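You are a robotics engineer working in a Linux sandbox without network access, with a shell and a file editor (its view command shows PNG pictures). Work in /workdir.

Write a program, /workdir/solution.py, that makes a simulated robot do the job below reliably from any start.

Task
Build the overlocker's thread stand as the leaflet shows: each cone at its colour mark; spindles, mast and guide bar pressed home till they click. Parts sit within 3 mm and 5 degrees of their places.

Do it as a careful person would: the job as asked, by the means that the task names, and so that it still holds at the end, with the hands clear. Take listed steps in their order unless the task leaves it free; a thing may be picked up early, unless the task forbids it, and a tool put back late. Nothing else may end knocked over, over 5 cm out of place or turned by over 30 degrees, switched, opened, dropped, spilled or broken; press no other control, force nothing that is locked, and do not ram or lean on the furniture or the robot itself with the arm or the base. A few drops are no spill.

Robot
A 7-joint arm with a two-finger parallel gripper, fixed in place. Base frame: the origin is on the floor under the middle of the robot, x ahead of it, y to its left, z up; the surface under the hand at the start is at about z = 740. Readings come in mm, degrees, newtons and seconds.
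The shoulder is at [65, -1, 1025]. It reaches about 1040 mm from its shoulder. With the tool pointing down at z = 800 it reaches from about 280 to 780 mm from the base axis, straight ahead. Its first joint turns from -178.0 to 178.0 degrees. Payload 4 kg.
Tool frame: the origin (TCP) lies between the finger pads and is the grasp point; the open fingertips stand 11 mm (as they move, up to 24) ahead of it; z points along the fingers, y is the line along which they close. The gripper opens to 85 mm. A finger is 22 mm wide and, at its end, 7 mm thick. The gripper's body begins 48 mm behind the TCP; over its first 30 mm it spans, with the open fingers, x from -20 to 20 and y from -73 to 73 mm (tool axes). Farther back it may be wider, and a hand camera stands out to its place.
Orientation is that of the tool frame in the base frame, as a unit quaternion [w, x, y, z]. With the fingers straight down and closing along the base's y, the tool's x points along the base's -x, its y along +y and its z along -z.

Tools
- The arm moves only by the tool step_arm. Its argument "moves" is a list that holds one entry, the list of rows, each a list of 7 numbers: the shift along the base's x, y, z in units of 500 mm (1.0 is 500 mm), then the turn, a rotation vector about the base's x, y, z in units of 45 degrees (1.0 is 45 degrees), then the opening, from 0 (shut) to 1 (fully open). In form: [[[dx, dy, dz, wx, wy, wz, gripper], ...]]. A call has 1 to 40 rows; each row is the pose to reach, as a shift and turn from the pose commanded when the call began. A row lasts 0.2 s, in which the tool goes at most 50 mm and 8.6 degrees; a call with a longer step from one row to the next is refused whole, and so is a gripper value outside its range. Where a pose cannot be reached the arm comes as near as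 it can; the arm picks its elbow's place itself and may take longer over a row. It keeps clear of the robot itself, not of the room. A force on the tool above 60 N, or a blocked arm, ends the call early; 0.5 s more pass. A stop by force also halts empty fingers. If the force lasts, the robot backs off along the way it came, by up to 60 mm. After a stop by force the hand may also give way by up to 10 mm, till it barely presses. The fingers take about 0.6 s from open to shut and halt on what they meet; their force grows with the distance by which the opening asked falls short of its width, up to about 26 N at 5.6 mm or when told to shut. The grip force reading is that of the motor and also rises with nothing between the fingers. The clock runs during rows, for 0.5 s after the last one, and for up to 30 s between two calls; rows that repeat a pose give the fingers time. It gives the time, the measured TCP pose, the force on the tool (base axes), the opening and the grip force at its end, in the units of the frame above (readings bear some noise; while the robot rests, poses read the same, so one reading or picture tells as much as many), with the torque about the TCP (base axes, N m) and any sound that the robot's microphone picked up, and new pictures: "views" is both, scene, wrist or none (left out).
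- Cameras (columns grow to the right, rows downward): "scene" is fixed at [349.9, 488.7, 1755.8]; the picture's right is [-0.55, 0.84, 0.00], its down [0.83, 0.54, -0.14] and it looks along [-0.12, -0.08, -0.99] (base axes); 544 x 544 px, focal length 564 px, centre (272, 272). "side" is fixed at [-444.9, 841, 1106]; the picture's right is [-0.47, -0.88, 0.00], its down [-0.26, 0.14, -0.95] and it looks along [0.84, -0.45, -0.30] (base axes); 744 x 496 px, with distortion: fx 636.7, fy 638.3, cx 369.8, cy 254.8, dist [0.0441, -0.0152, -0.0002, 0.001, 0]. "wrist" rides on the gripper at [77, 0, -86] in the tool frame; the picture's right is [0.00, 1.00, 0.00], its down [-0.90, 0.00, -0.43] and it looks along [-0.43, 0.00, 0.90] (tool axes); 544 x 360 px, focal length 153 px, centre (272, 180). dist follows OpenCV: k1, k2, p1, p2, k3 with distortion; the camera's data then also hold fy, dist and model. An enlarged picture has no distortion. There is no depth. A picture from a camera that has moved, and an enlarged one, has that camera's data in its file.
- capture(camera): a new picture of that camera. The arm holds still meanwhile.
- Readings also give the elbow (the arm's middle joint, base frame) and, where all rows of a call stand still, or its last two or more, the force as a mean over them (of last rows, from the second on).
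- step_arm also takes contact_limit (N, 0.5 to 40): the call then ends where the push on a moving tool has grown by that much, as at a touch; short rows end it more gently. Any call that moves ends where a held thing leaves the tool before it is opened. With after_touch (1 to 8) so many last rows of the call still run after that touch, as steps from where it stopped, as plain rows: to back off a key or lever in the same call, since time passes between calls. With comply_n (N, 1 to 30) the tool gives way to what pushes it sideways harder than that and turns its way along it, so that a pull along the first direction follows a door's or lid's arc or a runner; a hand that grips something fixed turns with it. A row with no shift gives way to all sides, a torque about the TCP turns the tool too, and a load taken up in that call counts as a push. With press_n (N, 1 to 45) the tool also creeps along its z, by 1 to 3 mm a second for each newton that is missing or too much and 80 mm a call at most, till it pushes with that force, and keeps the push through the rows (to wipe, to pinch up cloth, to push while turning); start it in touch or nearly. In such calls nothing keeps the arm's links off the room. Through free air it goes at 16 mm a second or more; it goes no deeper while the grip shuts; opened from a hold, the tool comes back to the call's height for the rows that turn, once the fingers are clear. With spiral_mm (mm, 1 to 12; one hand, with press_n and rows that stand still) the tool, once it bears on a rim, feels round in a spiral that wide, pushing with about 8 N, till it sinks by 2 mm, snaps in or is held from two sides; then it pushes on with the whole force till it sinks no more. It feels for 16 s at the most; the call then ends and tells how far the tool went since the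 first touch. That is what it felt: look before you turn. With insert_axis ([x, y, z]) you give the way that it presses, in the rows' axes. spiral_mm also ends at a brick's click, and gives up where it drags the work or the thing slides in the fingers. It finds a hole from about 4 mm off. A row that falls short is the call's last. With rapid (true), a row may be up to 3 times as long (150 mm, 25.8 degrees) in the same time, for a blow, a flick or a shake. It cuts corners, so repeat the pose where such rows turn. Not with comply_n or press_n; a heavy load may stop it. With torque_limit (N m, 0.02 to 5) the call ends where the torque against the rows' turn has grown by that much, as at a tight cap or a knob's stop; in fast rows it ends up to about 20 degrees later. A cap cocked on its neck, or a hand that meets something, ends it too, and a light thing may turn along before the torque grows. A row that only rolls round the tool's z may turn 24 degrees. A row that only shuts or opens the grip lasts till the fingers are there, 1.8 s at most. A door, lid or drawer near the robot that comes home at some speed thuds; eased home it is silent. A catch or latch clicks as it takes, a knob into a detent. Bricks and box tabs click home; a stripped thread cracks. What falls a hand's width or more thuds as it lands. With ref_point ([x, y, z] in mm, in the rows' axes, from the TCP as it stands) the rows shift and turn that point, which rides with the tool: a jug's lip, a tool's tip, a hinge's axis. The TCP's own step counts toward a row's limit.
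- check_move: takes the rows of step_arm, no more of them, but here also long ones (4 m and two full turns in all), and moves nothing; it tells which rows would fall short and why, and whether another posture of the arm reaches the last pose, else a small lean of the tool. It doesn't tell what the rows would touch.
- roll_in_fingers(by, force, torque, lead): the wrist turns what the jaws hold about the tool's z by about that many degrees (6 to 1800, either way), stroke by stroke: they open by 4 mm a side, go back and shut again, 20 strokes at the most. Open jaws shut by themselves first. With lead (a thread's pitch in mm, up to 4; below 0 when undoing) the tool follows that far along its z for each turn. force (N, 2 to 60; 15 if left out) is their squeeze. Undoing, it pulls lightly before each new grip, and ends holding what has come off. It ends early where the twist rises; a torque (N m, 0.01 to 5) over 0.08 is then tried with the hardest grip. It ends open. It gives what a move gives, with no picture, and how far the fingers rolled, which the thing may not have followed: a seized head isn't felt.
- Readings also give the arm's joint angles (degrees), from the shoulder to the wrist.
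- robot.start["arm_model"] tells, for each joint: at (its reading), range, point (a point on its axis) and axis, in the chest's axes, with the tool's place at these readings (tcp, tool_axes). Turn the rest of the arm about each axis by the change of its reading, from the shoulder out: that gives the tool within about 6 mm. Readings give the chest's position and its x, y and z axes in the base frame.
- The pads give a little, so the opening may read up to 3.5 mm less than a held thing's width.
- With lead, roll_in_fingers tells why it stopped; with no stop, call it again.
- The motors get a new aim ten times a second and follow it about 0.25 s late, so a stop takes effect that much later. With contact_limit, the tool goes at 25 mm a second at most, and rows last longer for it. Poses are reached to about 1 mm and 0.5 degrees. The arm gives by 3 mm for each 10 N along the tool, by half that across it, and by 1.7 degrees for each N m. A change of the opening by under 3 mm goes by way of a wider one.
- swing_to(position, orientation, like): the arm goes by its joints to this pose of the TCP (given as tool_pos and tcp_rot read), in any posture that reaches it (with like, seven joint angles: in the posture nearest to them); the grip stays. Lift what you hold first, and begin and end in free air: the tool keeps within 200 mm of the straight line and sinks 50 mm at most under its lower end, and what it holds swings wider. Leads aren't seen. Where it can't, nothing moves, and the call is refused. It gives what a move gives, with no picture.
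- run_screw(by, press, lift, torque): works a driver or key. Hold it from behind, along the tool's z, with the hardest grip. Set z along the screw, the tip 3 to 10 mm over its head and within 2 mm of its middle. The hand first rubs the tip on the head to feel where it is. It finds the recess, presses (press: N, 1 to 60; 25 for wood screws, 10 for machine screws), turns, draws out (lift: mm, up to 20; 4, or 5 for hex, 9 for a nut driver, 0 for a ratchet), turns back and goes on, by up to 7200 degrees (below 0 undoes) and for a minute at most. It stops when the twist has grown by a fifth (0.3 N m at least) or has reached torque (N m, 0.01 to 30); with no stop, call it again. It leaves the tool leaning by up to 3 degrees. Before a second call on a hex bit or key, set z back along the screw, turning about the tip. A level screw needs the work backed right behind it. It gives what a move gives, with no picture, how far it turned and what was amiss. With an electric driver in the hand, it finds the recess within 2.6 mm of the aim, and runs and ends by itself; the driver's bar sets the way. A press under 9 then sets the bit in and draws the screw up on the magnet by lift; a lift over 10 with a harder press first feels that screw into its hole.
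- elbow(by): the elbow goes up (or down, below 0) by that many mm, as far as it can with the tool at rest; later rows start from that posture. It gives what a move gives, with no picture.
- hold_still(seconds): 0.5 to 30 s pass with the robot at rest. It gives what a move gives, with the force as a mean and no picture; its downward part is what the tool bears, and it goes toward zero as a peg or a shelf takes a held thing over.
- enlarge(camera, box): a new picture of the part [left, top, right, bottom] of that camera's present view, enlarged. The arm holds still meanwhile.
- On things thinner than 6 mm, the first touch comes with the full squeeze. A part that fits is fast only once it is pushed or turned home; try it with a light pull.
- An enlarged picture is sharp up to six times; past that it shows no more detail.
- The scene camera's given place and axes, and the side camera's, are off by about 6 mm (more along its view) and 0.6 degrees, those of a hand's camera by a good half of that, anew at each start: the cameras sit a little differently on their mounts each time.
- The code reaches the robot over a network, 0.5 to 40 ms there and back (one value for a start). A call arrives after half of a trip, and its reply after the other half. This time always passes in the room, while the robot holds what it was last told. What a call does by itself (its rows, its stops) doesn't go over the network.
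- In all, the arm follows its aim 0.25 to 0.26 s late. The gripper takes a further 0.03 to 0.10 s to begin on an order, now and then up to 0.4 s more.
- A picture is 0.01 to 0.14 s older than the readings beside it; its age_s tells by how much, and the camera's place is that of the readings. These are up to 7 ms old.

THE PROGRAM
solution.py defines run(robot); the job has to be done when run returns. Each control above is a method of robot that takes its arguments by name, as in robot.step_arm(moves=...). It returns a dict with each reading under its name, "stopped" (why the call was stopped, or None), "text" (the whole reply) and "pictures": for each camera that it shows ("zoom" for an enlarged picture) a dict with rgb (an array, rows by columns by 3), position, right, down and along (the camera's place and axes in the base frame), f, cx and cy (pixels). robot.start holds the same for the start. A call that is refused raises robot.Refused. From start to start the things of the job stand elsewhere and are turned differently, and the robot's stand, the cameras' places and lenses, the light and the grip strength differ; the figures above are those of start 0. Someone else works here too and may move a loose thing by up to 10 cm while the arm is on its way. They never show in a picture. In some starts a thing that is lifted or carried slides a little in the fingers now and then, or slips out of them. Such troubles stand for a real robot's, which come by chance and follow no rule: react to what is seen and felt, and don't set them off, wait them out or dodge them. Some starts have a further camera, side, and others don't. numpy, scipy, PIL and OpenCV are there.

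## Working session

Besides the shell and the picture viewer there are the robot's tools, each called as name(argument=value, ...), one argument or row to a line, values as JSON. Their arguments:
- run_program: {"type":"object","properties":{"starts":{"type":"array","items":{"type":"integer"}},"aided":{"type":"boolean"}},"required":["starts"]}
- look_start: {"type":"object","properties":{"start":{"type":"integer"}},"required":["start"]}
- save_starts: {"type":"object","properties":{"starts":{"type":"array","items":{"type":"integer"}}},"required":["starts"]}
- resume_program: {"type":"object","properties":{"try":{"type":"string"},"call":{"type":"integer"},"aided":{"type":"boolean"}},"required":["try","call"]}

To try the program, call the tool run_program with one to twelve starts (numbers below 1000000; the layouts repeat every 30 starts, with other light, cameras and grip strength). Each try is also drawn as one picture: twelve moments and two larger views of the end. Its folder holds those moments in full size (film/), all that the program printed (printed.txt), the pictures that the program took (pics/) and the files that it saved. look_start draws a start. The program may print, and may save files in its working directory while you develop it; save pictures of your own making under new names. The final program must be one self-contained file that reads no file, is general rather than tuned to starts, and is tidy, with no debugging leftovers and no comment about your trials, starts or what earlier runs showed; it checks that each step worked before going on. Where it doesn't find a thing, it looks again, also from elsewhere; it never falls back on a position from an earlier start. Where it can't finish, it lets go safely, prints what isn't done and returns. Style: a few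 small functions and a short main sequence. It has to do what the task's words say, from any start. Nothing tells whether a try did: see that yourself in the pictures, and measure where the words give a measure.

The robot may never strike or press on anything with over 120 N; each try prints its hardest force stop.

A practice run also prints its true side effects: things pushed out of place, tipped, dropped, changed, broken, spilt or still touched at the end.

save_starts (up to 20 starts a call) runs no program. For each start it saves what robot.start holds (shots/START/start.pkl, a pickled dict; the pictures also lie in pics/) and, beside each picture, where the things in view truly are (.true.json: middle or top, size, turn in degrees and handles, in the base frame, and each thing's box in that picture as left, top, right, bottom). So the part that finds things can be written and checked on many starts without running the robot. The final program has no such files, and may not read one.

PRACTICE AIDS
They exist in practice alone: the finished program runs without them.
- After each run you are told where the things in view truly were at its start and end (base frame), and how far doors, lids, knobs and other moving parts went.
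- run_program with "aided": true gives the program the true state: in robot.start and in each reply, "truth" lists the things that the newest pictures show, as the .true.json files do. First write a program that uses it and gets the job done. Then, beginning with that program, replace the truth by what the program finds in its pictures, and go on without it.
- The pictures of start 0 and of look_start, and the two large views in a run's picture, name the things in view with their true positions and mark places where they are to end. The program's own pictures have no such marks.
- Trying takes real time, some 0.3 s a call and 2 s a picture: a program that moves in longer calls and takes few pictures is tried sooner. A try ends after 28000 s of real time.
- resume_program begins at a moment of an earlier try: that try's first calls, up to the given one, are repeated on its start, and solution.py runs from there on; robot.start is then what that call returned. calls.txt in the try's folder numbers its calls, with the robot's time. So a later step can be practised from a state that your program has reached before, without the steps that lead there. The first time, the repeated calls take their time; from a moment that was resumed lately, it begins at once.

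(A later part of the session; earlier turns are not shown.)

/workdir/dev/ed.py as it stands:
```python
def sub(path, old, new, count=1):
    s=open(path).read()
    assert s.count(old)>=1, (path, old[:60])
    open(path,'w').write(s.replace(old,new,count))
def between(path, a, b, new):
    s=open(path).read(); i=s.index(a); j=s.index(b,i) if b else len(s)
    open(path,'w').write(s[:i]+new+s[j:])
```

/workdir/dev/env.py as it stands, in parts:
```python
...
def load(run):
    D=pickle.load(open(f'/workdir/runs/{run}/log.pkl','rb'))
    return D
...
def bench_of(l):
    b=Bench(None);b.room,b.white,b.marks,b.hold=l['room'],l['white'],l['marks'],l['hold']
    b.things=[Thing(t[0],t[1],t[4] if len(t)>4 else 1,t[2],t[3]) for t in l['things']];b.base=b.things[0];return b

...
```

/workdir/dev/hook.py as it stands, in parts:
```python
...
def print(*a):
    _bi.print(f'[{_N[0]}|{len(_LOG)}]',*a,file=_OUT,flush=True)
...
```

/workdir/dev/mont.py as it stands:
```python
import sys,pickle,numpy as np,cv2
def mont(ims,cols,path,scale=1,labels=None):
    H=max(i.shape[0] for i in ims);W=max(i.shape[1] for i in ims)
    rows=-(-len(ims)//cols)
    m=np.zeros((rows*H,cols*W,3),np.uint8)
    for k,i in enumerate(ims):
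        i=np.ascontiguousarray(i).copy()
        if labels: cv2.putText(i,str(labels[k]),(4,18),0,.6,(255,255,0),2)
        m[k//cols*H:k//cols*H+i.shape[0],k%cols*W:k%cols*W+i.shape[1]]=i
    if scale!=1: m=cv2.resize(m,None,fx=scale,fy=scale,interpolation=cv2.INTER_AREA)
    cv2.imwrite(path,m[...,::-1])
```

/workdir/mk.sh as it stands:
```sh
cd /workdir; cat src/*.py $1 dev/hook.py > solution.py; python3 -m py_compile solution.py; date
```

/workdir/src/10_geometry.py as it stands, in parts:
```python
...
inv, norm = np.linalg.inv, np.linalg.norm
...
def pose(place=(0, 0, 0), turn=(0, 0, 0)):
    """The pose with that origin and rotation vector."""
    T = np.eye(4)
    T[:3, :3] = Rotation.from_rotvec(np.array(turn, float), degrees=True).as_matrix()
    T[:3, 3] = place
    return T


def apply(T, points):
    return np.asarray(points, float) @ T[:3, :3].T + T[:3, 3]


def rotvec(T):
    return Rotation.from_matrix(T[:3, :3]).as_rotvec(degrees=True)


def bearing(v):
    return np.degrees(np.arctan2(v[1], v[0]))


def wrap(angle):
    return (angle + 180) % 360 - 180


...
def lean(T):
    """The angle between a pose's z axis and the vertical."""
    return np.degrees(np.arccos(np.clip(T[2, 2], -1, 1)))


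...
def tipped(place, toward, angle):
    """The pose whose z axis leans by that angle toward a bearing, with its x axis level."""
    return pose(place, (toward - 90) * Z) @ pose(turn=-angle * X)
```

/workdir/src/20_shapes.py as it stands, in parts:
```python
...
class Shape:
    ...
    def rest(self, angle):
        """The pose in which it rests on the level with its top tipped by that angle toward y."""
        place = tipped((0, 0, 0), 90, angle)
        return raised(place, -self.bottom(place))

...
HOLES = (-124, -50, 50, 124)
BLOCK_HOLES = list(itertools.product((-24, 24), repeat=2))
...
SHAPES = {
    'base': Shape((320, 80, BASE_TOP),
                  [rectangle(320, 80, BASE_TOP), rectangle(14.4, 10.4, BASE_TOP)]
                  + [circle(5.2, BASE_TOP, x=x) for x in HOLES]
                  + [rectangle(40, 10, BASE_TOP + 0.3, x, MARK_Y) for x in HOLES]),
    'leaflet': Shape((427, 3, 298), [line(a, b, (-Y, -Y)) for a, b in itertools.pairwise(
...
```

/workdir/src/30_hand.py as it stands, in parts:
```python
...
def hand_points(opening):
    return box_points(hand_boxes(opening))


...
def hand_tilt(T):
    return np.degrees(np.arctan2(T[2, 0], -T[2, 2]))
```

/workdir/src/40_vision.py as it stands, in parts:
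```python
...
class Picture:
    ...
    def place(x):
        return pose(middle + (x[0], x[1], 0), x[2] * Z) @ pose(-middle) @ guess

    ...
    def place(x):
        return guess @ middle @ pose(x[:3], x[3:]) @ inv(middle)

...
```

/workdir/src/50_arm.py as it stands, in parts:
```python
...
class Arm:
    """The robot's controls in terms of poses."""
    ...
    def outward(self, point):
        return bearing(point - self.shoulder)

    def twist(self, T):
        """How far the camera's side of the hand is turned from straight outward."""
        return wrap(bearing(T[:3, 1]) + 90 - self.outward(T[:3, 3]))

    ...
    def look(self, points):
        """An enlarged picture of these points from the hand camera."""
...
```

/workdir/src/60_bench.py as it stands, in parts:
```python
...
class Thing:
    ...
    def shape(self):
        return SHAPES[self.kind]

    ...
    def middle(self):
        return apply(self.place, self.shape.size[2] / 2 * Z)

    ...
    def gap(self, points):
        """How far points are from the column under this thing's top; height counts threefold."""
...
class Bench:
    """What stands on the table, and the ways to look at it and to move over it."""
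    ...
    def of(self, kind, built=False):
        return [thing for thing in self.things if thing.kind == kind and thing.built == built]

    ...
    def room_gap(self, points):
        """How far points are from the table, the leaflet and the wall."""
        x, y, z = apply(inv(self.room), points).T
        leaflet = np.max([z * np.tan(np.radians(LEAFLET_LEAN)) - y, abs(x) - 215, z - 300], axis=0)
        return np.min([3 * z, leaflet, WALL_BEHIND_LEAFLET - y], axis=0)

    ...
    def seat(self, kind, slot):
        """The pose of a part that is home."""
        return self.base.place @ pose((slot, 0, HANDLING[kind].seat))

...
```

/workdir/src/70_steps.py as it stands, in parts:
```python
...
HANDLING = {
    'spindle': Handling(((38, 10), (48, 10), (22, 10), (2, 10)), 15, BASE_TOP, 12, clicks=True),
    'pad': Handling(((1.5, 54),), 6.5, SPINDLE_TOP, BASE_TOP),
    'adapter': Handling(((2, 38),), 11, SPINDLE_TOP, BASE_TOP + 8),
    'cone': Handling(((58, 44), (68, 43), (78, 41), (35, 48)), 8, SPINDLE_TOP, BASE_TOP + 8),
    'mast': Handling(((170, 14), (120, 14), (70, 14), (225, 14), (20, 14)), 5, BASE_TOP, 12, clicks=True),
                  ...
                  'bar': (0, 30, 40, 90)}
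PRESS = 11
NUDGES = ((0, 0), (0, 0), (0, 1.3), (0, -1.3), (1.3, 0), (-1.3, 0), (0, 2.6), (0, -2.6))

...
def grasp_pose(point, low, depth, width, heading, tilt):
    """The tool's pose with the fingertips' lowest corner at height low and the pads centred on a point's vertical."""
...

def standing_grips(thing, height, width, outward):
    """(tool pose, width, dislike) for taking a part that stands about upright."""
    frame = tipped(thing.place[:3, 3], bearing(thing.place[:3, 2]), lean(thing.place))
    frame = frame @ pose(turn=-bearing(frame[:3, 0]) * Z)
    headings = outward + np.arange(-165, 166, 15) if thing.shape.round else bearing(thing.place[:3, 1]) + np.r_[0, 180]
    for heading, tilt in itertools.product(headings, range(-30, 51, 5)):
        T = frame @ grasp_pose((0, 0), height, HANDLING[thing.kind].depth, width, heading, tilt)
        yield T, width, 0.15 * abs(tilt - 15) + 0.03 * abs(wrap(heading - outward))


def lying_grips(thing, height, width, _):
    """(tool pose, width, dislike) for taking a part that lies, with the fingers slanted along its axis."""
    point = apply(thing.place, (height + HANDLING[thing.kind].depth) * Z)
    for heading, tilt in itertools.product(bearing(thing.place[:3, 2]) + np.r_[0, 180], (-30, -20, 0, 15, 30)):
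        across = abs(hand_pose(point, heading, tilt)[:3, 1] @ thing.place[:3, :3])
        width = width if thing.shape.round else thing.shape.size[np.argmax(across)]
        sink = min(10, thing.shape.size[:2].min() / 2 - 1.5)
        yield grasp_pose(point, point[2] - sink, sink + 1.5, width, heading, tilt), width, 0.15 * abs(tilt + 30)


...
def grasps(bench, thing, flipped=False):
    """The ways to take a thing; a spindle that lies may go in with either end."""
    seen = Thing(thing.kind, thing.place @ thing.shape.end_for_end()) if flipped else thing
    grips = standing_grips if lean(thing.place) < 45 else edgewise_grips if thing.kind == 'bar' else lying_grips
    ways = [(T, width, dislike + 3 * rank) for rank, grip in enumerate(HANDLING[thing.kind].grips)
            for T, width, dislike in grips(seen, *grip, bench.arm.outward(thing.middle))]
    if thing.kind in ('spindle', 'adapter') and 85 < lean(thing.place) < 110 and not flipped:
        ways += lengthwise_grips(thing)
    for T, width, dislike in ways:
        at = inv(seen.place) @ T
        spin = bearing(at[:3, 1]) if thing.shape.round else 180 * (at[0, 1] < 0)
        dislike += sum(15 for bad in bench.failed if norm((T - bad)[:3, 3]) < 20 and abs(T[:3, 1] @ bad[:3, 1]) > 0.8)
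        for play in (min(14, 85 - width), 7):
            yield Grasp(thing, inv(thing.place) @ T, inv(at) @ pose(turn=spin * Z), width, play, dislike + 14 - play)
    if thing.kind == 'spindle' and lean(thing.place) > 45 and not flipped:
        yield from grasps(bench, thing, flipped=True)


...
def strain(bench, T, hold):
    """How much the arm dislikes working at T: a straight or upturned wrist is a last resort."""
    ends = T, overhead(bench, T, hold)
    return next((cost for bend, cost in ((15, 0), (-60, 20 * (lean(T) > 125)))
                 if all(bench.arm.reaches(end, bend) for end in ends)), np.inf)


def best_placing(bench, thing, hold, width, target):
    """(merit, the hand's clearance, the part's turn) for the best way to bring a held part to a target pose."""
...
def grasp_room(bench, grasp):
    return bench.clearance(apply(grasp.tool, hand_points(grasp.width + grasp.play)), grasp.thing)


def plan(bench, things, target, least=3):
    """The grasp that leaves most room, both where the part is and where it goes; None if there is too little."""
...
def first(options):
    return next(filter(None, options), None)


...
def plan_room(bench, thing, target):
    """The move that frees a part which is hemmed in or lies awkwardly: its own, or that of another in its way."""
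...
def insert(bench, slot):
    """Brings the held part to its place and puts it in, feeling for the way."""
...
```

```bash
cd /workdir/dev && cat > t21.py <<'E'
from env import *
import os
for run in sorted(glob.glob('/workdir/runs/0[12]*/log.pkl'))[-26:]:
    r=run.split('/')[-2]
    try: D=load(r)
    except Exception as e: continue
    L=[l for l in D['log'] if l['things'] and any(t[0]=='block' for t in l['things']) and any(t[0]=='bar' for t in l['things'])and any(t[0]=='mast' for t in l['things'])]
    if not L: continue
    b=bench_of(L[0]);R=inv(b.room)
    f=lambda k:apply(R,b.of(k)[0].middle)[:2].round()
    print(r,'roomyaw',round(bearing(b.room[:3,0]),1),'base',apply(R,b.base.middle)[:2].round(),'block',f('block'),'robot',apply(R,[0,0,0])[:2].round(),'mast',f('mast'),'bar',f('bar'),'maxy',max(round(apply(R,t.middle)[1]) for t in b.things))
E
python3 t21.py; ls ../runs/031_start21/pics | head -20; ls ../runs/031_start21/pics | wc -l
```

```text
019_start4 roomyaw -89.9 base [ 14. -63.] block [ 239. -240.] robot [ 154. -740.] mast [ -34. -293.] bar [   0. -239.] maxy 40
019_start7 roomyaw -45.3 base [-32. -67.] block [ 241. -237.] robot [  59. -789.] mast [ -16. -285.] bar [  -4. -244.] maxy 10
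020_start10 roomyaw -45.0 base [  2. -78.] block [ 240. -239.] robot [ 104. -788.] mast [  61. -286.] bar [  18. -225.] maxy 11
020_start11 roomyaw -45.0 base [-27. -70.] block [ 240. -239.] robot [ 154. -689.] mast [ -35. -289.] bar [  -0. -239.] maxy 18
021_start12 roomyaw -44.9 base [ 23. -63.] block [ 239. -239.] robot [ 104. -688.] mast [   5. -292.] bar [ -16. -241.] maxy -9
021_start13 roomyaw -45.2 base [ 18. -84.] block [ 241. -237.] robot [ 108. -788.] mast [  -8. -286.] bar [  24. -224.] maxy 16
022_start14 roomyaw -46.2 base [ -2. -72.] block [ 250. -234.] robot [ 126. -735.] mast [  -2. -302.] bar [  30. -234.] maxy 36
023_start16 roomyaw -45.3 base [ 11. -62.] block [ 241. -237.] robot [ 158. -787.] mast [   1. -297.] bar [  30. -242.] maxy -58
023_start17 roomyaw -44.7 base [-38. -64.] block [ 186. -228.] robot [  99. -677.] mast [ -62. -270.] bar [ -54. -226.] maxy 36
024_start12 roomyaw -45.0 base [ 23. -63.] block [ 240. -238.] robot [ 105. -688.] mast [   4. -292.] bar [ -15. -241.] maxy -9
024_start15 roomyaw -46.0 base [-17. -62.] block [ 240. -220.] robot [ 113. -673.] mast [  -4. -266.] bar [   1. -224.] maxy 33
024_start18 roomyaw -89.6 base [-11. -66.] block [ 228. -241.] robot [ 141. -790.] mast [  -3. -296.] bar [ -23. -231.] maxy 36
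024_start30 roomyaw -45.1 base [  0. -84.] block [ 240. -238.] robot [ 105. -738.] mast [  27. -292.] bar [  26. -246.] maxy -22
025_start13 roomyaw -44.8 base [ 18. -84.] block [ 240. -240.] robot [ 103. -789.] mast [  -9. -287.] bar [  23. -224.] maxy 17
025_start15 roomyaw -46.0 base [-17. -62.] block [ 241. -220.] robot [ 113. -673.] mast [  -5. -267.] bar [   1. -225.] maxy 33
026_start13 roomyaw -44.7 base [ 19. -83.] block [ 241. -240.] robot [ 102. -789.] mast [  -8. -286.] bar [  23. -223.] maxy 18
026_start15 roomyaw -46.2 base [-18. -61.] block [ 241. -219.] robot [ 115. -672.] mast [  -3. -266.] bar [   1. -224.] maxy 33
028_start3 roomyaw -91.8 base [ 24. -72.] block [ 263. -222.] robot [ 193. -675.] mast [  43. -269.] bar [  24. -229.] maxy 36
028_start36 roomyaw -45.1 base [  1. -73.] block [ 240. -238.] robot [ 155. -638.] mast [   4. -288.] bar [  31. -227.] maxy 6
028_start39 roomyaw -45.7 base [-133.  -74.] block [ 116. -232.] robot [  36. -682.] mast [-110. -297.] bar [-181. -235.] maxy 7
028_start8 roomyaw -44.9 base [ -2. -68.] block [ 240. -239.] robot [  55. -689.] mast [   0. -289.] bar [  -0. -239.] maxy -64
029_start33 roomyaw -91.9 base [ 24. -73.] block [ 263. -222.] robot [ 192. -675.] mast [  42. -270.] bar [  23. -230.] maxy 35
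029_start38 roomyaw -44.8 base [ -2. -68.] block [ 239. -239.] robot [  53. -689.] mast [   0. -289.] bar [  -0. -239.] maxy -64
029_start44 roomyaw -46.6 base [ -2. -72.] block [ 252. -231.] robot [ 131. -735.] mast [  -3. -302.] bar [  30. -235.] maxy 34
0ls: cannot access '../runs/031_start21/pics': No such file or directory
ls: cannot access '../runs/031_start21/pics': No such file or directory
```

```bash
cd /workdir/dev && cat > off.py <<'E'
from env import *
class R: pass
COL={'red':0,'black':1,'white':2,'yellow':3}
def truths(i):
    t={}
    for c in ['scene','wrist','side']:
        try:
            for x in json.load(open(f'/workdir/shots/{i}/pics/000_{c}.true.json'))['things']: t[(x['name'],tuple(x['centre']))]=x
        except FileNotFoundError: pass
    return list(t.values())
def layout(i):
    r=R();r.start=pickle.load(open(f'/workdir/shots/{i}/start.pkl','rb'));b=Bench(Arm(r));t=truths(i)
    x=[x for x in t if 'base' in x['name']][0]
    b.base=Thing('base',pose([*x['centre'][:2],740],x['yaw']*Z),built=True);b.things=[b.base]
    yaw=-45 if x['yaw']>-67 else -90
    sp=np.array([s['centre'] for s in t if s['name']=='spindle']);F=pose(turn=yaw*Z);l=apply(inv(F),sp)
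    c=apply(F,(l.min(0)+l.max(0))/2);blk=pose([*c[:2],740],yaw*Z)
    b.room=blk@pose((-240,239,0));b.things.append(Thing('block',blk))
    b.things+=[Thing('spindle',blk@pose((u,v,4))) for u,v in BLOCK_HOLES]
    for x in t:
        k=x['name'].split()[-1]
        if k in('pad','adapter','cone'): b.things.append(Thing(k,pose([*x['centre'][:2],740]),colour=COL.get(x['name'].split()[0])))
    b.things.append(Thing('mast',b.room@pose((-125,-292,0),-90*Z)@SHAPES['mast'].rest(90)))
    b.things.append(Thing('bar',b.room@pose((0,-239,0))))
    return b
def where(b,t): return tuple(int(v) for v in apply(inv(b.room),t.middle)[:2].round())
E
cat > t22.py <<'E'
from off import *
for i in range(24):
    b=layout(i)
    print(i,'sh',apply(inv(b.room),b.arm.shoulder)[:2].round(),' '.join(f"{t.kind[:2]}{where(b,t)}".replace(' ','') for t in sorted(b.things,key=lambda t:t.kind) if t.kind in('pad','adapter','cone','base')))
print(b.arm.links)
E
python3 t22.py
```

```text
0 sh [ 147. -697.] ad(-100,-187) ad(116,-167) ad(-32,-174) ad(282,-315) ba(0,-84) co(285,-143) co(-302,-21) co(-234,-98) co(264,-44) pa(-280,-255) pa(-191,-278) pa(-310,-110) pa(-199,-180)
1 sh [ 197. -747.] ad(-144,-168) ad(-72,-161) ad(-5,-168) ad(137,-154) ba(-1,-71) co(224,-144) co(-297,-97) co(-210,-106) co(222,-47) pa(-313,-253) pa(-208,-261) pa(-295,-174) pa(-214,-178)
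2 sh [ 155. -729.] ad(-157,-160) ad(-62,-178) ad(206,-159) ad(25,-193) ba(2,-73) co(293,-112) co(-300,-85) co(-221,-113) co(239,-42) pa(-309,-272) pa(-277,30) pa(-249,-193) pa(-218,-284)
3 sh [ 155. -629.] ad(-271,-176) ad(-37,-175) ad(177,-248) ad(62,-174) ba(6,-82) co(280,-154) co(-297,-84) co(-217,-79) co(228,-71) pa(-289,-257) pa(-180,-299) pa(-121,-188) pa(-294,36)
4 sh [ 155. -679.] ad(-106,-178) ad(78,-183) ad(140,-288) ad(149,-146) ba(13,-63) co(327,-26) co(-293,-77) co(-210,-64) co(243,-81) pa(-223,-295) pa(-304,40) pa(-287,-169) pa(-212,-153)
5 sh [ 147. -596.] ad(-227,-198) ad(140,-151) ad(272,33) ad(303,-313) ba(11,-64) co(283,-144) co(-300,-170) co(-213,-71) co(233,-57) pa(-135,-169) pa(-210,-279) pa(-311,-289) pa(-275,23)
6 sh [ 198. -597.] ad(-104,-160) ad(92,-175) ad(278,34) ad(313,-329) ba(2,-73) co(275,-134) co(-312,-140) co(-225,-100) co(209,-62) pa(-295,-232) pa(-170,-283) pa(-293,6) pa(-198,-180)
7 sh [  97. -747.] ad(-137,-169) ad(24,-175) ad(174,-313) ad(125,-180) ba(-32,-68) co(241,-134) co(-292,-94) co(-294,11) co(180,-53) pa(-329,-283) pa(-232,-257) pa(-314,-194) pa(-207,-174)
8 sh [  97. -647.] ad(-124,-166) ad(-38,-168) ad(43,-163) ad(201,-144) ba(-2,-68) co(273,-153) co(-304,-102) co(-215,-64) co(232,-55) pa(-316,-274) pa(-214,-253) pa(-296,-190) pa(-213,-141)
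9 sh [ 198. -646.] ad(-93,-169) ad(-31,-190) ad(43,-160) ad(124,-188) ba(-7,-77) co(246,-135) co(-234,6) co(-247,-95) co(229,-59) pa(-288,-274) pa(-197,-300) pa(-284,-177) pa(-209,-173)
10 sh [ 148. -746.] ad(-180,-177) ad(13,-170) ad(200,-165) ad(-99,-161) ba(3,-78) co(298,-93) co(-317,-93) co(-228,-74) co(211,-57) pa(-303,-270) pa(-186,-264) pa(-319,-173) pa(-310,11)
11 sh [ 197. -646.] ad(-114,-177) ad(-33,-165) ad(210,-66) ad(297,-7) ba(-27,-70) co(224,-138) co(-326,-63) co(-290,18) co(117,-173) pa(-324,-279) pa(-220,-289) pa(-331,-149) pa(-240,-162)
12 sh [ 148. -647.] ad(-114,-188) ad(98,-186) ad(11,-181) ad(277,37) ba(23,-63) co(233,-136) co(-319,-91) co(-217,-129) co(270,-50) pa(-314,-258) pa(-208,-264) pa(-302,-171) pa(-265,-10)
13 sh [ 148. -746.] ad(-108,-174) ad(-3,-173) ad(308,-257) ad(170,-293) ba(18,-83) co(320,-35) co(-295,18) co(-263,-72) co(243,-116) pa(-286,-264) pa(-192,-259) pa(-301,-161) pa(-205,-164)
14 sh [ 147. -696.] ad(-76,-170) ad(152,-296) ad(-9,-168) ad(227,-309) ba(-9,-72) co(293,-152) co(-300,-68) co(-216,-59) co(312,-17) pa(-311,-247) pa(-189,-239) pa(-303,41) pa(-290,-151)
15 sh [ 147. -647.] ad(-215,-182) ad(-44,-183) ad(96,-185) ad(175,-307) ba(-15,-76) co(287,-135) co(-297,-100) co(-266,23) co(297,-4) pa(-300,-286) pa(-190,-270) pa(-140,-176) pa(-296,-197)
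16 sh [ 198. -747.] ad(-134,-151) ad(-24,-170) ad(219,-122) ad(36,-156) ba(12,-63) co(305,-134) co(-308,-57) co(-227,-103) co(258,-52) pa(-305,-274) pa(-179,-276) pa(-328,-149) pa(-201,-177)
17 sh [ 197. -646.] ad(-70,-161) ad(89,-175) ad(315,58) ad(164,-167) ba(14,-76) co(239,-161) co(-308,-136) co(-287,22) co(226,-75) pa(-304,-269) pa(-201,-263) pa(-240,-56) pa(-208,-147)
18 sh [ 155. -729.] ad(-139,-155) ad(6,-164) ad(167,-159) ad(340,24) ba(-1,-65) co(296,-156) co(-313,-120) co(-217,-146) co(218,-86) pa(-215,-287) pa(-274,35) pa(-347,-280) pa(-293,-190)
19 sh [ 147. -647.] ad(-296,54) ad(202,-143) ad(221,-315) ad(19,-186) ba(2,-60) co(286,-141) co(-314,-68) co(-220,-69) co(272,43) pa(-307,-253) pa(-178,-265) pa(-290,-155) pa(-191,-183)
20 sh [ 147. -647.] ad(-95,-173) ad(-192,-163) ad(26,-165) ad(163,-296) ba(-10,-80) co(214,-141) co(-308,-86) co(-226,-77) co(211,-60) pa(-316,-251) pa(104,-182) pa(-280,-163) pa(-232,-296)
21 sh [ 148. -746.] ad(-133,-168) ad(152,-189) ad(57,-170) ad(303,-32) ba(3,-78) co(292,-152) co(-289,-101) co(-210,-90) co(212,-93) pa(-296,47) pa(-252,-293) pa(-213,-202) pa(-50,-178)
22 sh [ 147. -696.] ad(24,-175) ad(-42,-163) ad(159,-279) ad(-140,-179) ba(-13,-74) co(239,-136) co(-285,-20) co(-225,-100) co(301,14) pa(-316,-267) pa(-217,-271) pa(-314,-168) pa(-231,-188)
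23 sh [  98. -696.] ad(-97,-175) ad(-11,-192) ad(53,-176) ad(158,-167) ba(26,-69) co(309,-130) co(-292,-73) co(-181,-62) co(266,-22) pa(-268,-264) pa(-184,-304) pa(-300,-170) pa(-204,-178)
(np.float64(420.7801920242919), np.float64(314.43310894369887), np.float64(309.50003231017604))
```

View /workdir/runs/031_start21/film.png

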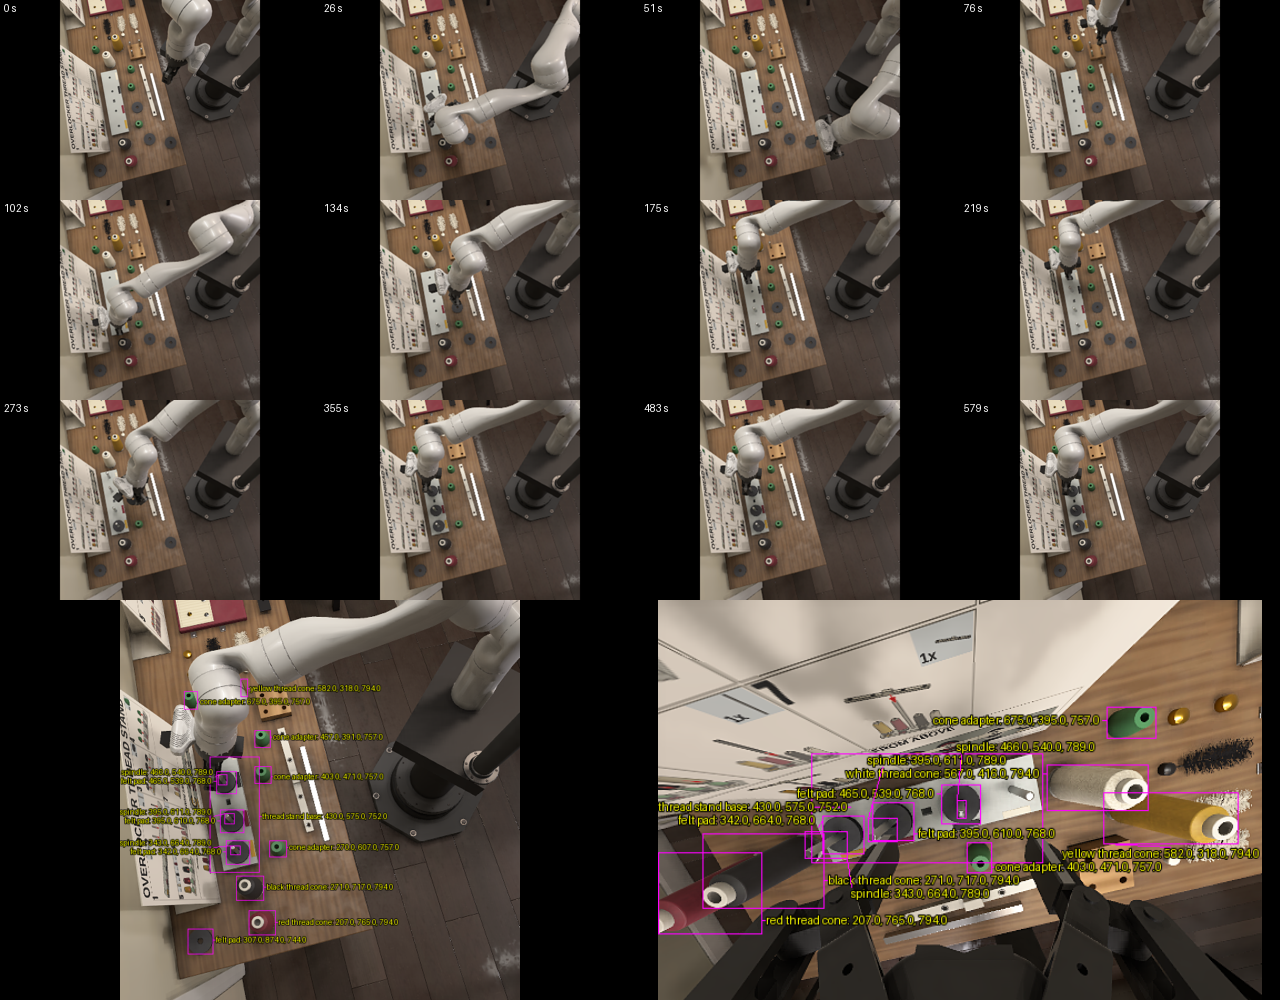

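```bash
cd /workdir/dev && cat > t23.py <<'E'
from off import *
b=layout(21)
b.things=[t for t in b.things if t.kind!='spindle']+[Thing('spindle',b.seat('spindle',x),built=True) for x in HOLES]
pad=max(b.of('pad'),key=lambda t:where(b,t)[1])
b.things=[t for t in b.things if t.kind!='pad' or t is pad]+[Thing('pad',b.seat('pad',x),built=True) for x in HOLES[:3]]
rows=[]
for g in grasps(b,pad):
    if g.play!=14: continue
    T=g.tool;pts=apply(T,hand_points(g.width+g.play))
    way=T[:3,3]-b.arm.links[2]*T[:3,2]-b.arm.shoulder
    if norm(way)>760: continue
    x,y,z=apply(inv(b.room),pts).T
    rows.append((round(hand_tilt(T)),round(b.arm.twist(T)),round(norm(way)),strain(b,T,g.hold),round(b.room_gap(pts).min(),1),round(108-y.max()),round(min(t.gap(pts).min() for t in b.things if t is not pad),1),[round(best_placing(b,pad,g.hold,g.width,b.seat('pad',s))[1],1) for s in HOLES]))
for r in sorted(rows): print(*[np.array(v) for v in r])
E
python3 t23.py
```

```text
-30 -165 755 inf -17.8 17 -14.1 [3.5 3.5 3.5 9.6]
-30 165 755 inf 0.7 38 -16.2 [3.5 3.5 3.5 9.6]
30 -15 755 inf 0.7 10 15.7 [3.5 3.5 3.5 9.6]
30 0 749 inf -9.4 11 29.7 [3.5 3.5 3.5 9.6]
30 15 755 inf -17.8 15 28.9 [3.5 3.5 3.5 9.6]
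35 -30 755 inf 10.9 23 10.3 [3.6 3.6 3.6 4.4]
35 -15 733 inf 0.6 20 9.1 [3.6 3.6 3.6 4.4]
35 0 725 inf -10.0 20 21.8 [3.6 3.6 3.6 4.4]
35 15 733 inf -20.5 20 22.3 [3.6 3.6 3.6 4.4]
35 30 755 inf -20.4 8 26.4 [3.6 3.6 3.6 4.4]
40 -30 738 inf 11.0 34 4.0 [3.6 3.6 3.6 4. ]
40 -15 713 0 0.2 31 3.3 [3.6 3.6 3.6 4. ]
40 0 704 0 -10.1 30 12.4 [3.6 3.6 3.6 4. ]
40 15 713 0 -21.8 23 11.7 [3.6 3.6 3.6 4. ]
40 30 738 inf -25.8 10 20.5 [3.6 3.6 3.6 4. ]
45 -30 723 inf 11.1 46 -10.0 [3.5 3.5 3.5 4. ]
45 -15 694 0 0.4 39 -12.0 [3.5 3.5 3.5 4. ]
45 0 684 0 -11.9 30 1.3 [3.5 3.5 3.5 4. ]
45 15 694 0 -24.0 23 -2.6 [3.5 3.5 3.5 4. ]
45 30 723 inf -30.7 12 12.3 [3.5 3.5 3.5 4. ]
50 -45 758 inf 12.1 38 -15.8 [3.5 3.5 0.1 4.1]
50 -30 710 0 11.1 48 -17.0 [3.5 3.5 0.1 4.1]
50 -15 678 20 0.3 39 -17.0 [3.5 3.5 0.1 4.1]
50 0 667 20 -11.3 30 -16.2 [3.5 3.5 0.1 4.1]
50 15 678 20 -24.3 24 -17.6 [3.5 3.5 0.1 4.1]
50 30 710 0 -35.1 14 10.7 [3.5 3.5 0.1 4.1]
50 45 758 inf -38.1 3 24.6 [3.5 3.5 0.1 4.1]
```

```bash
cd /workdir && cat > dev/e12.py <<'E'
def prepare(bench,left):
    b=bench;bench.arm.look(bench.base.middle[None])
    print('room',bench.room[:3,3],bearing(bench.room[:3,0]),[(t.kind,apply(inv(b.room),t.middle)[:2].round()) for t in b.things])
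    raise RuntimeError('enough')
E
sh mk.sh dev/e12.py
```

```text
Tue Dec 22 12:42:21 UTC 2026
```

run_program(
  starts=[21],
  aided=true,
)

```text
start 21: the program ran to its end; ended at 57 s after 28 calls; force stops 0; side effects: none; picture: runs/034_start21/film.png
truly, at the start (base frame, mm): thread stand base middle [430.0, 575.0, 752.0], turned -45.0 degrees; felt pad middle [307.0, 874.0, 744.0], turned -95.0 degrees; cone adapter middle [270.0, 607.0, 757.0], turned 122.0 degrees; yellow thread cone middle [582.0, 318.0, 794.0], turned 97.0 degrees; felt pad middle [98.0, 603.0, 744.0], turned 15.0 degrees; cone adapter middle [457.0, 391.0, 757.0], turned 54.0 degrees; red thread cone middle [207.0, 765.0, 794.0], turned -157.0 degrees; felt pad middle [190.0, 640.0, 744.0], turned 35.0 degrees; cone adapter middle [403.0, 471.0, 757.0], turned 119.0 degrees; black thread cone middle [271.0, 717.0, 794.0], turned 126.0 degrees; felt pad middle [322.0, 541.0, 744.0], turned 68.0 degrees; cone adapter middle [675.0, 395.0, 757.0], turned -35.0 degrees; white thread cone middle [567.0, 416.0, 794.0], turned 142.0 degrees; spindle middle [450.0, 293.0, 781.0], turned 135.0 degrees; spindle middle [484.0, 327.0, 781.0], turned 135.0 degrees; spindle middle [484.0, 260.0, 781.0], turned 135.0 degrees
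truly, at the end (base frame, mm): thread stand base middle [430.0, 575.0, 752.0], turned -45.0 degrees; felt pad middle [307.0, 874.0, 744.0], turned -95.0 degrees; cone adapter middle [270.0, 607.0, 757.0], turned 122.0 degrees; yellow thread cone middle [582.0, 318.0, 794.0], turned 97.0 degrees; felt pad middle [98.0, 603.0, 744.0], turned 15.0 degrees; cone adapter middle [457.0, 391.0, 757.0], turned 54.0 degrees; red thread cone middle [207.0, 765.0, 794.0], turned -157.0 degrees; felt pad middle [190.0, 640.0, 744.0], turned 35.0 degrees; cone adapter middle [403.0, 471.0, 757.0], turned 119.0 degrees; black thread cone middle [271.0, 717.0, 794.0], turned 126.0 degrees; felt pad middle [322.0, 541.0, 744.0], turned 68.0 degrees; cone adapter middle [675.0, 395.0, 757.0], turned -35.0 degrees; white thread cone middle [567.0, 416.0, 794.0], turned 142.0 degrees; spindle middle [450.0, 293.0, 781.0], turned 135.0 degrees; spindle middle [484.0, 327.0, 781.0], turned 135.0 degrees; spindle middle [484.0, 260.0, 781.0], turned 135.0 degrees
CRASH back (most recent call last):
  File "solution.py", line 1652, in run
    try: _run(_Rob(robot))
         ~~~~^^^^^^^^^^^^^
  File "solution.py", line 1598, in run
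    left = prepare(bench, left)  #dbg
  File "solution.py", line 1615, in prepare
    raise RuntimeError('enough')
RuntimeError: enough
```

```bash
cd /workdir && cat runs/034_start21/out.txt | head -5 | sed 's/array//g'; cd dev; cat show.py | head -30; python3 show.py 034_start21 0 6
```

```text
[11|4]   STRAIGHTEN [91.4, 65.6, 51.8, 43.0, -21.1, 81.4, -82.5]
[15|5]   leaflet 0.3359098
[28|12] room [465.84 634.28 739.89] -44.530603016183356 [('base', ([ 17., -66.])), ('adapter', ([  71., -160.])), ('adapter', ([-120., -155.])), ('adapter', ([ 165., -179.])), ('spindle', ([ 228., -253.])), ('spindle', ([ 229., -205.])), ('spindle', ([ 276., -253.])), ('spindle', ([ 277., -205.])), ('adapter', ([317., -23.])), ('cone', ([-275.,  -87.])), ('cone', ([-196.,  -77.])), ('cone', ([ 305., -143.])), ('cone', ([226., -84.])), ('bar', ([  41., -236.])), ('block', ([ 253., -229.])), ('mast', ([  -7., -274.])), ('pad', ([ -37., -166.])), ('pad', ([-200., -189.])), ('pad', ([-240., -279.])), ('pad', ([-281.,   60.]))]
[28|12] Traceback (most recent call last):
  File "solution.py", line 1652, in run
from env import *
run=sys.argv[1];D=load(run);L=D['log'];idx=[int(a) for a in sys.argv[2:]]
mont([overlay(L[i]) for i in idx],3 if len(idx)>4 else 2,'/workdir/pics/show.png',labels=[f"{i} {L[i]['tag']}" for i in idx])
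```

View /workdir/pics/show.png

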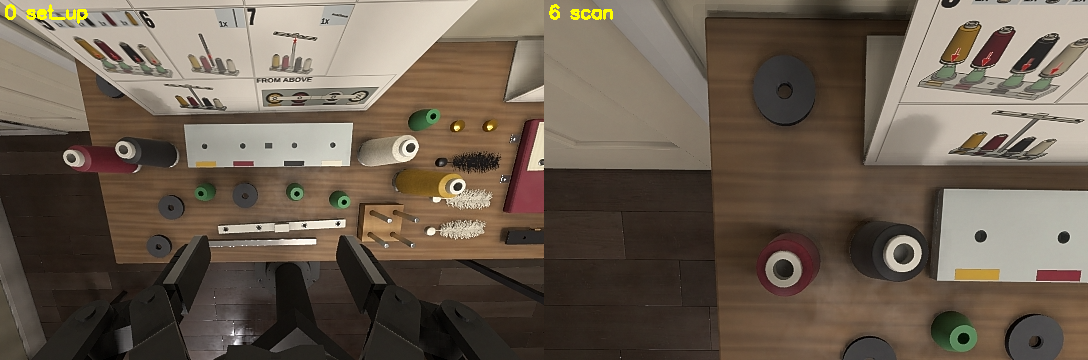

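```bash
cd /workdir/dev && cat > t23.py <<'E'
from off import *
D=load('034_start21');b=bench_of(D['log'][-1]);r=R();r.start=D['start'];b.arm=Arm(r)
b.things=[t for t in b.things if t.kind!='spindle']+[Thing('spindle',b.seat('spindle',x),built=True) for x in HOLES]
pad=max(b.of('pad'),key=lambda t:where(b,t)[1])
b.things=[t for t in b.things if t.kind!='pad' or t is pad]+[Thing('pad',b.seat('pad',x),built=True) for x in HOLES[:3]]
out=b.arm.outward(pad.middle)
for tilt in np.arange(35,66,5):
  for tw in range(-45,-9,5):
    T=grasp_pose(pad.middle,740+1.5,6.5,54,out+tw,tilt)
    way=T[:3,3]-b.arm.links[2]*T[:3,2]-b.arm.shoulder
    if norm(way)>735: continue
    res=[]
    for play,sh in((7,0),(19,6),(31,12)):
        hp=hand_points(54+play);pts=apply(T@pose(-sh*Y*np.sign(T[:3,1]@b.room[:3,0])),hp);g=b.room_gap(pts);g2=np.where(pts[:,2]>745,g,99)
        res.append(f"leaf {g2.min():5.1f} at {hp[g2.argmin()].round()} cones {min(t.gap(pts).min() for t in b.things if t is not pad):5.1f}")
    hold=inv(T)@pad.place@pose(turn=bearing(T[:3,1])*Z-rotvec(pad.place))
    print(tilt,tw,round(norm(way)),' | '.join(res),round(best_placing(b,pad,hold,54,b.seat('pad',124))[1],1))
E
python3 t23.py
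```

```text
35 -15 733 leaf -13.5 at [-13.  70. -55.] cones   8.1 | leaf  -9.0 at [-20.  70. -55.] cones   6.7 | leaf  -6.8 at [-19.  74. -51.] cones   6.6 4.8
35 -10 729 leaf -17.5 at [-20.  70. -55.] cones  11.9 | leaf -11.9 at [-20.  70. -62.] cones   8.2 | leaf  -9.5 at [-19.  74. -51.] cones   5.4 4.8
40 -25 728 leaf  -6.8 at [  0.  70. -55.] cones   3.3 | leaf  -1.1 at [ -7.  70. -55.] cones   3.3 | leaf   0.1 at [-19.  74. -46.] cones   3.2 4.0
40 -20 719 leaf -10.4 at [ -7.  70. -55.] cones   2.5 | leaf  -5.3 at [-13.  70. -55.] cones   2.4 | leaf  -4.1 at [-19.  74. -51.] cones   2.4 4.0
40 -15 712 leaf -13.2 at [ -7.  70. -55.] cones   2.3 | leaf  -8.6 at [-13.  70. -55.] cones   0.6 | leaf  -7.6 at [-19.  74. -51.] cones   0.4 4.0
40 -10 707 leaf -17.0 at [-13.  70. -55.] cones  -0.7 | leaf -13.0 at [-20.  70. -55.] cones  -0.6 | leaf -10.6 at [-19.  74. -51.] cones  -0.4 4.0
45 -30 723 leaf  -3.5 at [ 20.  70. -55.] cones -10.7 | leaf   2.5 at [ 20.  70. -55.] cones -10.4 | leaf   3.7 at [ 19.  74. -35.] cones -11.1 4.0
45 -25 711 leaf  -6.8 at [  7.  70. -55.] cones -11.2 | leaf  -1.1 at [  0.  70. -55.] cones -10.9 | leaf  -0.0 at [-19.  74. -46.] cones -10.0 4.0
45 -20 701 leaf -10.3 at [  0.  70. -55.] cones -11.5 | leaf  -5.1 at [ -7.  70. -55.] cones -12.1 | leaf  -4.0 at [-19.  74. -46.] cones -12.0 4.0
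45 -15 694 leaf -14.2 at [ -7.  70. -55.] cones -12.6 | leaf  -9.4 at [-13.  70. -55.] cones -12.3 | leaf  -8.3 at [-19.  74. -51.] cones -13.6 4.0
45 -10 688 leaf -18.0 at [-13.  70. -55.] cones -15.7 | leaf -12.7 at [-20.  70. -55.] cones -15.4 | leaf -11.5 at [-19.  74. -51.] cones -14.6 4.0
50 -35 724 leaf   1.2 at [ 20.  70. -55.] cones -17.5 | leaf   5.7 at [ 19.  68. -31.] cones -18.4 | leaf   6.0 at [ 19.  74. -35.] cones -18.3 4.1
50 -30 710 leaf  -3.4 at [ 20.  70. -55.] cones -16.8 | leaf   2.6 at [ 20.  70. -55.] cones -16.3 | leaf   3.7 at [ 19.  74. -35.] cones -17.5 4.1
50 -25 697 leaf  -6.8 at [ 13.  70. -55.] cones -18.2 | leaf  -1.1 at [ 13.  70. -62.] cones -17.5 | leaf  -0.2 at [-19.  74. -46.] cones -16.2 4.1
50 -20 686 leaf -10.3 at [  7.  70. -55.] cones -17.1 | leaf  -5.0 at [  0.  70. -55.] cones -17.8 | leaf  -4.4 at [-19.  74. -46.] cones -17.7 4.1
50 -15 678 leaf -14.0 at [  0.  70. -55.] cones -17.8 | leaf  -9.2 at [ -7.  70. -55.] cones -17.5 | leaf  -8.0 at [-19.  74. -46.] cones -19.0 4.1
50 -10 671 leaf -17.8 at [ -7.  70. -55.] cones -18.5 | leaf -13.5 at [-13.  70. -55.] cones -18.5 | leaf -12.4 at [-19.  74. -51.] cones -20.0 4.1
55 -40 732 leaf   7.8 at [ 19.  65. -42.] cones -20.2 | leaf   8.9 at [ 19.  68. -31.] cones -19.1 | leaf   9.5 at [ 19.  74. -35.] cones -17.1 4.0
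55 -35 715 leaf   4.3 at [ 19.  65. -42.] cones -20.0 | leaf   6.1 at [ 19.  68. -31.] cones -19.7 | leaf   6.5 at [ 19.  74. -35.] cones -19.6 4.0
55 -30 699 leaf  -0.6 at [ 20.  70. -55.] cones -20.2 | leaf   2.7 at [ 20.  70. -55.] cones -20.7 | leaf   3.8 at [ 19.  74. -35.] cones -19.4 4.0
55 -25 685 leaf  -6.7 at [ 20.  70. -55.] cones -20.3 | leaf  -1.2 at [  7.  70. -55.] cones -19.4 | leaf  -0.0 at [ -4.  74. -51.] cones -20.6 4.0
55 -20 673 leaf -10.3 at [ 13.  70. -55.] cones -19.8 | leaf  -5.0 at [  7.  70. -55.] cones -19.3 | leaf  -4.6 at [-19.  74. -46.] cones -19.2 4.0
55 -15 664 leaf -13.9 at [  7.  70. -55.] cones -19.2 | leaf  -9.0 at [  0.  70. -55.] cones -19.3 | leaf  -8.4 at [-11.  74. -51.] cones -19.7 4.0
55 -10 657 leaf -17.6 at [  0.  70. -55.] cones -19.6 | leaf -13.1 at [ -7.  70. -55.] cones -19.7 | leaf -13.0 at [-19.  74. -51.] cones -21.2 4.0
60 -40 727 leaf   8.6 at [ 19.  65. -42.] cones -20.1 | leaf   9.5 at [ 19.  68. -31.] cones -20.4 | leaf  10.2 at [ 19.  74. -35.] cones -17.4 4.2
60 -35 708 leaf   4.7 at [ 19.  65. -42.] cones -21.0 | leaf   6.4 at [ 19.  68. -31.] cones -20.7 | leaf   6.8 at [ 19.  74. -35.] cones -20.6 4.2
60 -30 691 leaf   1.3 at [ 19.  65. -42.] cones -20.9 | leaf   2.8 at [ 20.  70. -55.] cones -21.5 | leaf   3.9 at [ 19.  74. -35.] cones -19.9 4.2
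60 -25 676 leaf  -3.3 at [ 20.  70. -55.] cones -20.7 | leaf  -1.1 at [ 20.  70. -55.] cones -20.1 | leaf  -0.1 at [-11.  74. -46.] cones -21.5 4.2
60 -20 664 leaf  -9.8 at [ 20.  70. -55.] cones -20.4 | leaf  -5.0 at [ 13.  70. -55.] cones -20.3 | leaf  -4.8 at [-19.  74. -46.] cones -20.1 4.2
60 -15 654 leaf -14.0 at [ 13.  70. -55.] cones -21.9 | leaf  -9.3 at [  0.  70. -55.] cones -22.0 | leaf  -8.9 at [-11.  74. -51.] cones -20.4 4.2
60 -10 647 leaf -18.0 at [  0.  70. -55.] cones -21.3 | leaf -13.9 at [ -7.  70. -55.] cones -20.5 | leaf -13.5 at [-19.  74. -51.] cones -20.4 4.2
65 -40 724 leaf   9.2 at [ 19.  65. -42.] cones -20.6 | leaf  10.0 at [ 19.  68. -31.] cones -21.1 | leaf  10.8 at [ 19.  74. -35.] cones -17.7 3.6
65 -35 704 leaf   5.0 at [ 19.  65. -42.] cones -21.9 | leaf   6.7 at [ 19.  68. -31.] cones -21.4 | leaf   7.1 at [ 19.  74. -35.] cones -21.3 3.6
65 -30 687 leaf   1.4 at [ 19.  65. -42.] cones -22.7 | leaf   3.9 at [ 19.  68. -31.] cones -23.3 | leaf   4.0 at [ 19.  74. -35.] cones -21.7 3.6
65 -25 671 leaf  -2.9 at [-19.  65. -42.] cones -21.4 | leaf  -0.3 at [-11.  68. -47.] cones -21.9 | leaf  -0.4 at [-19.  74. -46.] cones -23.4 3.6
65 -20 658 leaf  -7.1 at [ 20.  70. -55.] cones -22.0 | leaf  -5.1 at [ 20.  70. -55.] cones -21.2 | leaf  -4.8 at [-19.  74. -46.] cones -21.0 3.6
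65 -15 647 leaf -13.9 at [ 20.  70. -55.] cones -21.0 | leaf  -9.6 at [  7.  70. -55.] cones -21.1 | leaf  -9.1 at [-11.  74. -51.] cones -20.4 3.6
65 -10 640 leaf -18.3 at [  7.  70. -55.] cones -20.8 | leaf -13.9 at [ -7.  70. -55.] cones -21.9 | leaf -13.6 at [-19.  74. -51.] cones -23.4 3.6
```

```bash
cd /workdir && python3 - <<'E'
import sys; sys.path.insert(0,'dev')
from ed import *
between('src/70_steps.py','def standing_grips','def lying_grips','''def standing_grips(thing, height, width, way):
    """(tool pose, width, dislike) for taking a part that stands about upright, that far from the shoulder."""
    frame = tipped(thing.place[:3, 3], bearing(thing.place[:3, 2]), lean(thing.place))
    frame = frame @ pose(turn=-bearing(frame[:3, 0]) * Z)
    twists = range(-165, 166, 15) if thing.shape.round else bearing(thing.place[:3, 1]) - bearing(way) + np.r_[0, 180]
    choices = set(itertools.product(twists, range(-30, 51, 5)))
    if thing.shape.round and norm(way) > FAR:
        choices |= set(itertools.product(np.arange(-50, 51, 2.5), range(30, 66, 5)))
    for twist, tilt in sorted(choices):
        T = frame @ grasp_pose((0, 0), height, HANDLING[thing.kind].depth, width, bearing(way) + twist, tilt)
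        yield T, width, 0.15 * abs(tilt - 15) + 0.03 * abs(wrap(twist))


''')
sub('src/70_steps.py',"grips(seen, *grip, bench.arm.outward(thing.middle))]","grips(seen, *grip, thing.middle - bench.arm.shoulder)]")
sub('src/70_steps.py',"PRESS = 11\n","FAR = 870   # beyond this the arm has so few ways to hold its hand that they are tried in finer steps\nPRESS = 11\n")
E
cd dev; cat >> off.py <<'E'
def measured(run):
    D=load(run);L=[l for l in D['log'] if l['tag']=='look_round'] or D['log'][-1:]
    b=bench_of(L[0]);r=R();r.start=D['start'];b.arm=Arm(r);return b
def simulate(b,kinds=('pad','adapter','cone'),log=None):
    """plans the whole job; returns notes"""
    notes=[]
    if 'spindle' not in kinds: b.things=[t for t in b.things if t.kind!='spindle']+[Thing('spindle',b.seat('spindle',x),built=True) for x in HOLES]
    way={t.colour:norm(t.middle-apply(b.base.place,-100*Y)) for t in b.of('cone')}
    steps=[(k,s,m if k=='cone' else None) for k in kinds for m,s in enumerate(HOLES if k not in('mast','bar') else (0,))]
    for kind,slot,col in sorted(steps,key=lambda s:(list(HANDLING).index(s[0]),way.get(s[2],0))):
        target=b.seat(kind,slot)
        for _ in range(4):
            things=[t for t in b.of(kind) if t.colour==col]
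            g=plan(b,things,target);move=None if g else first(plan_room(b,t,target) for t in things)
            if not move: break
            a,spot=move;w=where(b,a.thing)
            if log: log(b,a,spot,None)
            a.thing.place=spot;notes.append(f'aside {a.thing.kind}{w}->{where(b,a.thing)}')
        g=g or plan(b,things,target,least=0)
        if not g: return notes+[f'FAIL {kind} {[where(b,t) for t in things]}']
        room=grasp_room(b,g)
        if hand_tilt(g.tool)>41 or room<3: notes.append(f'{kind}{where(b,g.thing)} tilt {hand_tilt(g.tool):.0f} tw {b.arm.twist(g.tool):.0f} room {room:.1f}')
        if log: log(b,g,target,slot)
        g.thing.place,g.thing.built=target,True
    return notes
E
cat > t24.py <<'E'
from off import *
t0=time.time();print(simulate(measured('034_start21')),time.time()-t0)
for i in range(24):
    t0=time.time();print(i,simulate(layout(i)),round(time.time()-t0),flush=True)
E
timeout 560 python3 t24.py
```

```text
['aside cone(-275, -87)->(-249, -280)', 'pad(-281, 60) tilt 55 tw -38 room 3.8'] 9.051952600479126
0 [] 2
1 [] 2
2 ['aside cone(-300, -85)->(-264, -280)', 'pad(-277, 30) tilt 55 tw -45 room 10.1'] 12
3 ['aside cone(-297, -84)->(-241, -280)'] 8
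4 ['aside cone(-293, -77)->(-253, -280)'] 13
5 [] 4
6 [] 4
7 [] 3
8 [] 3
9 ['cone(-234, 6) tilt 45 tw -60 room 12.3'] 3
10 ['aside cone(-317, -93)->(-263, -280)', 'pad(-310, 11) tilt 60 tw -45 room 5.5'] 11
11 [] 3
12 [] 4
13 [] 3
14 ['aside cone(-300, -68)->(-275, -280)'] 10
15 [] 3
16 [] 3
17 [] 4
18 ['aside cone(-313, -120)->(-267, -280)', 'pad(-274, 35) tilt 60 tw -45 room 7.7'] 12
19 ['aside cone(-314, -68)->(-264, -280)'] 14
20 [] 3
21 ['aside cone(-289, -101)->(-263, -280)', 'pad(-296, 47) tilt 60 tw -28 room 10.4'] 10
22 [] 3
23 [] 3
```

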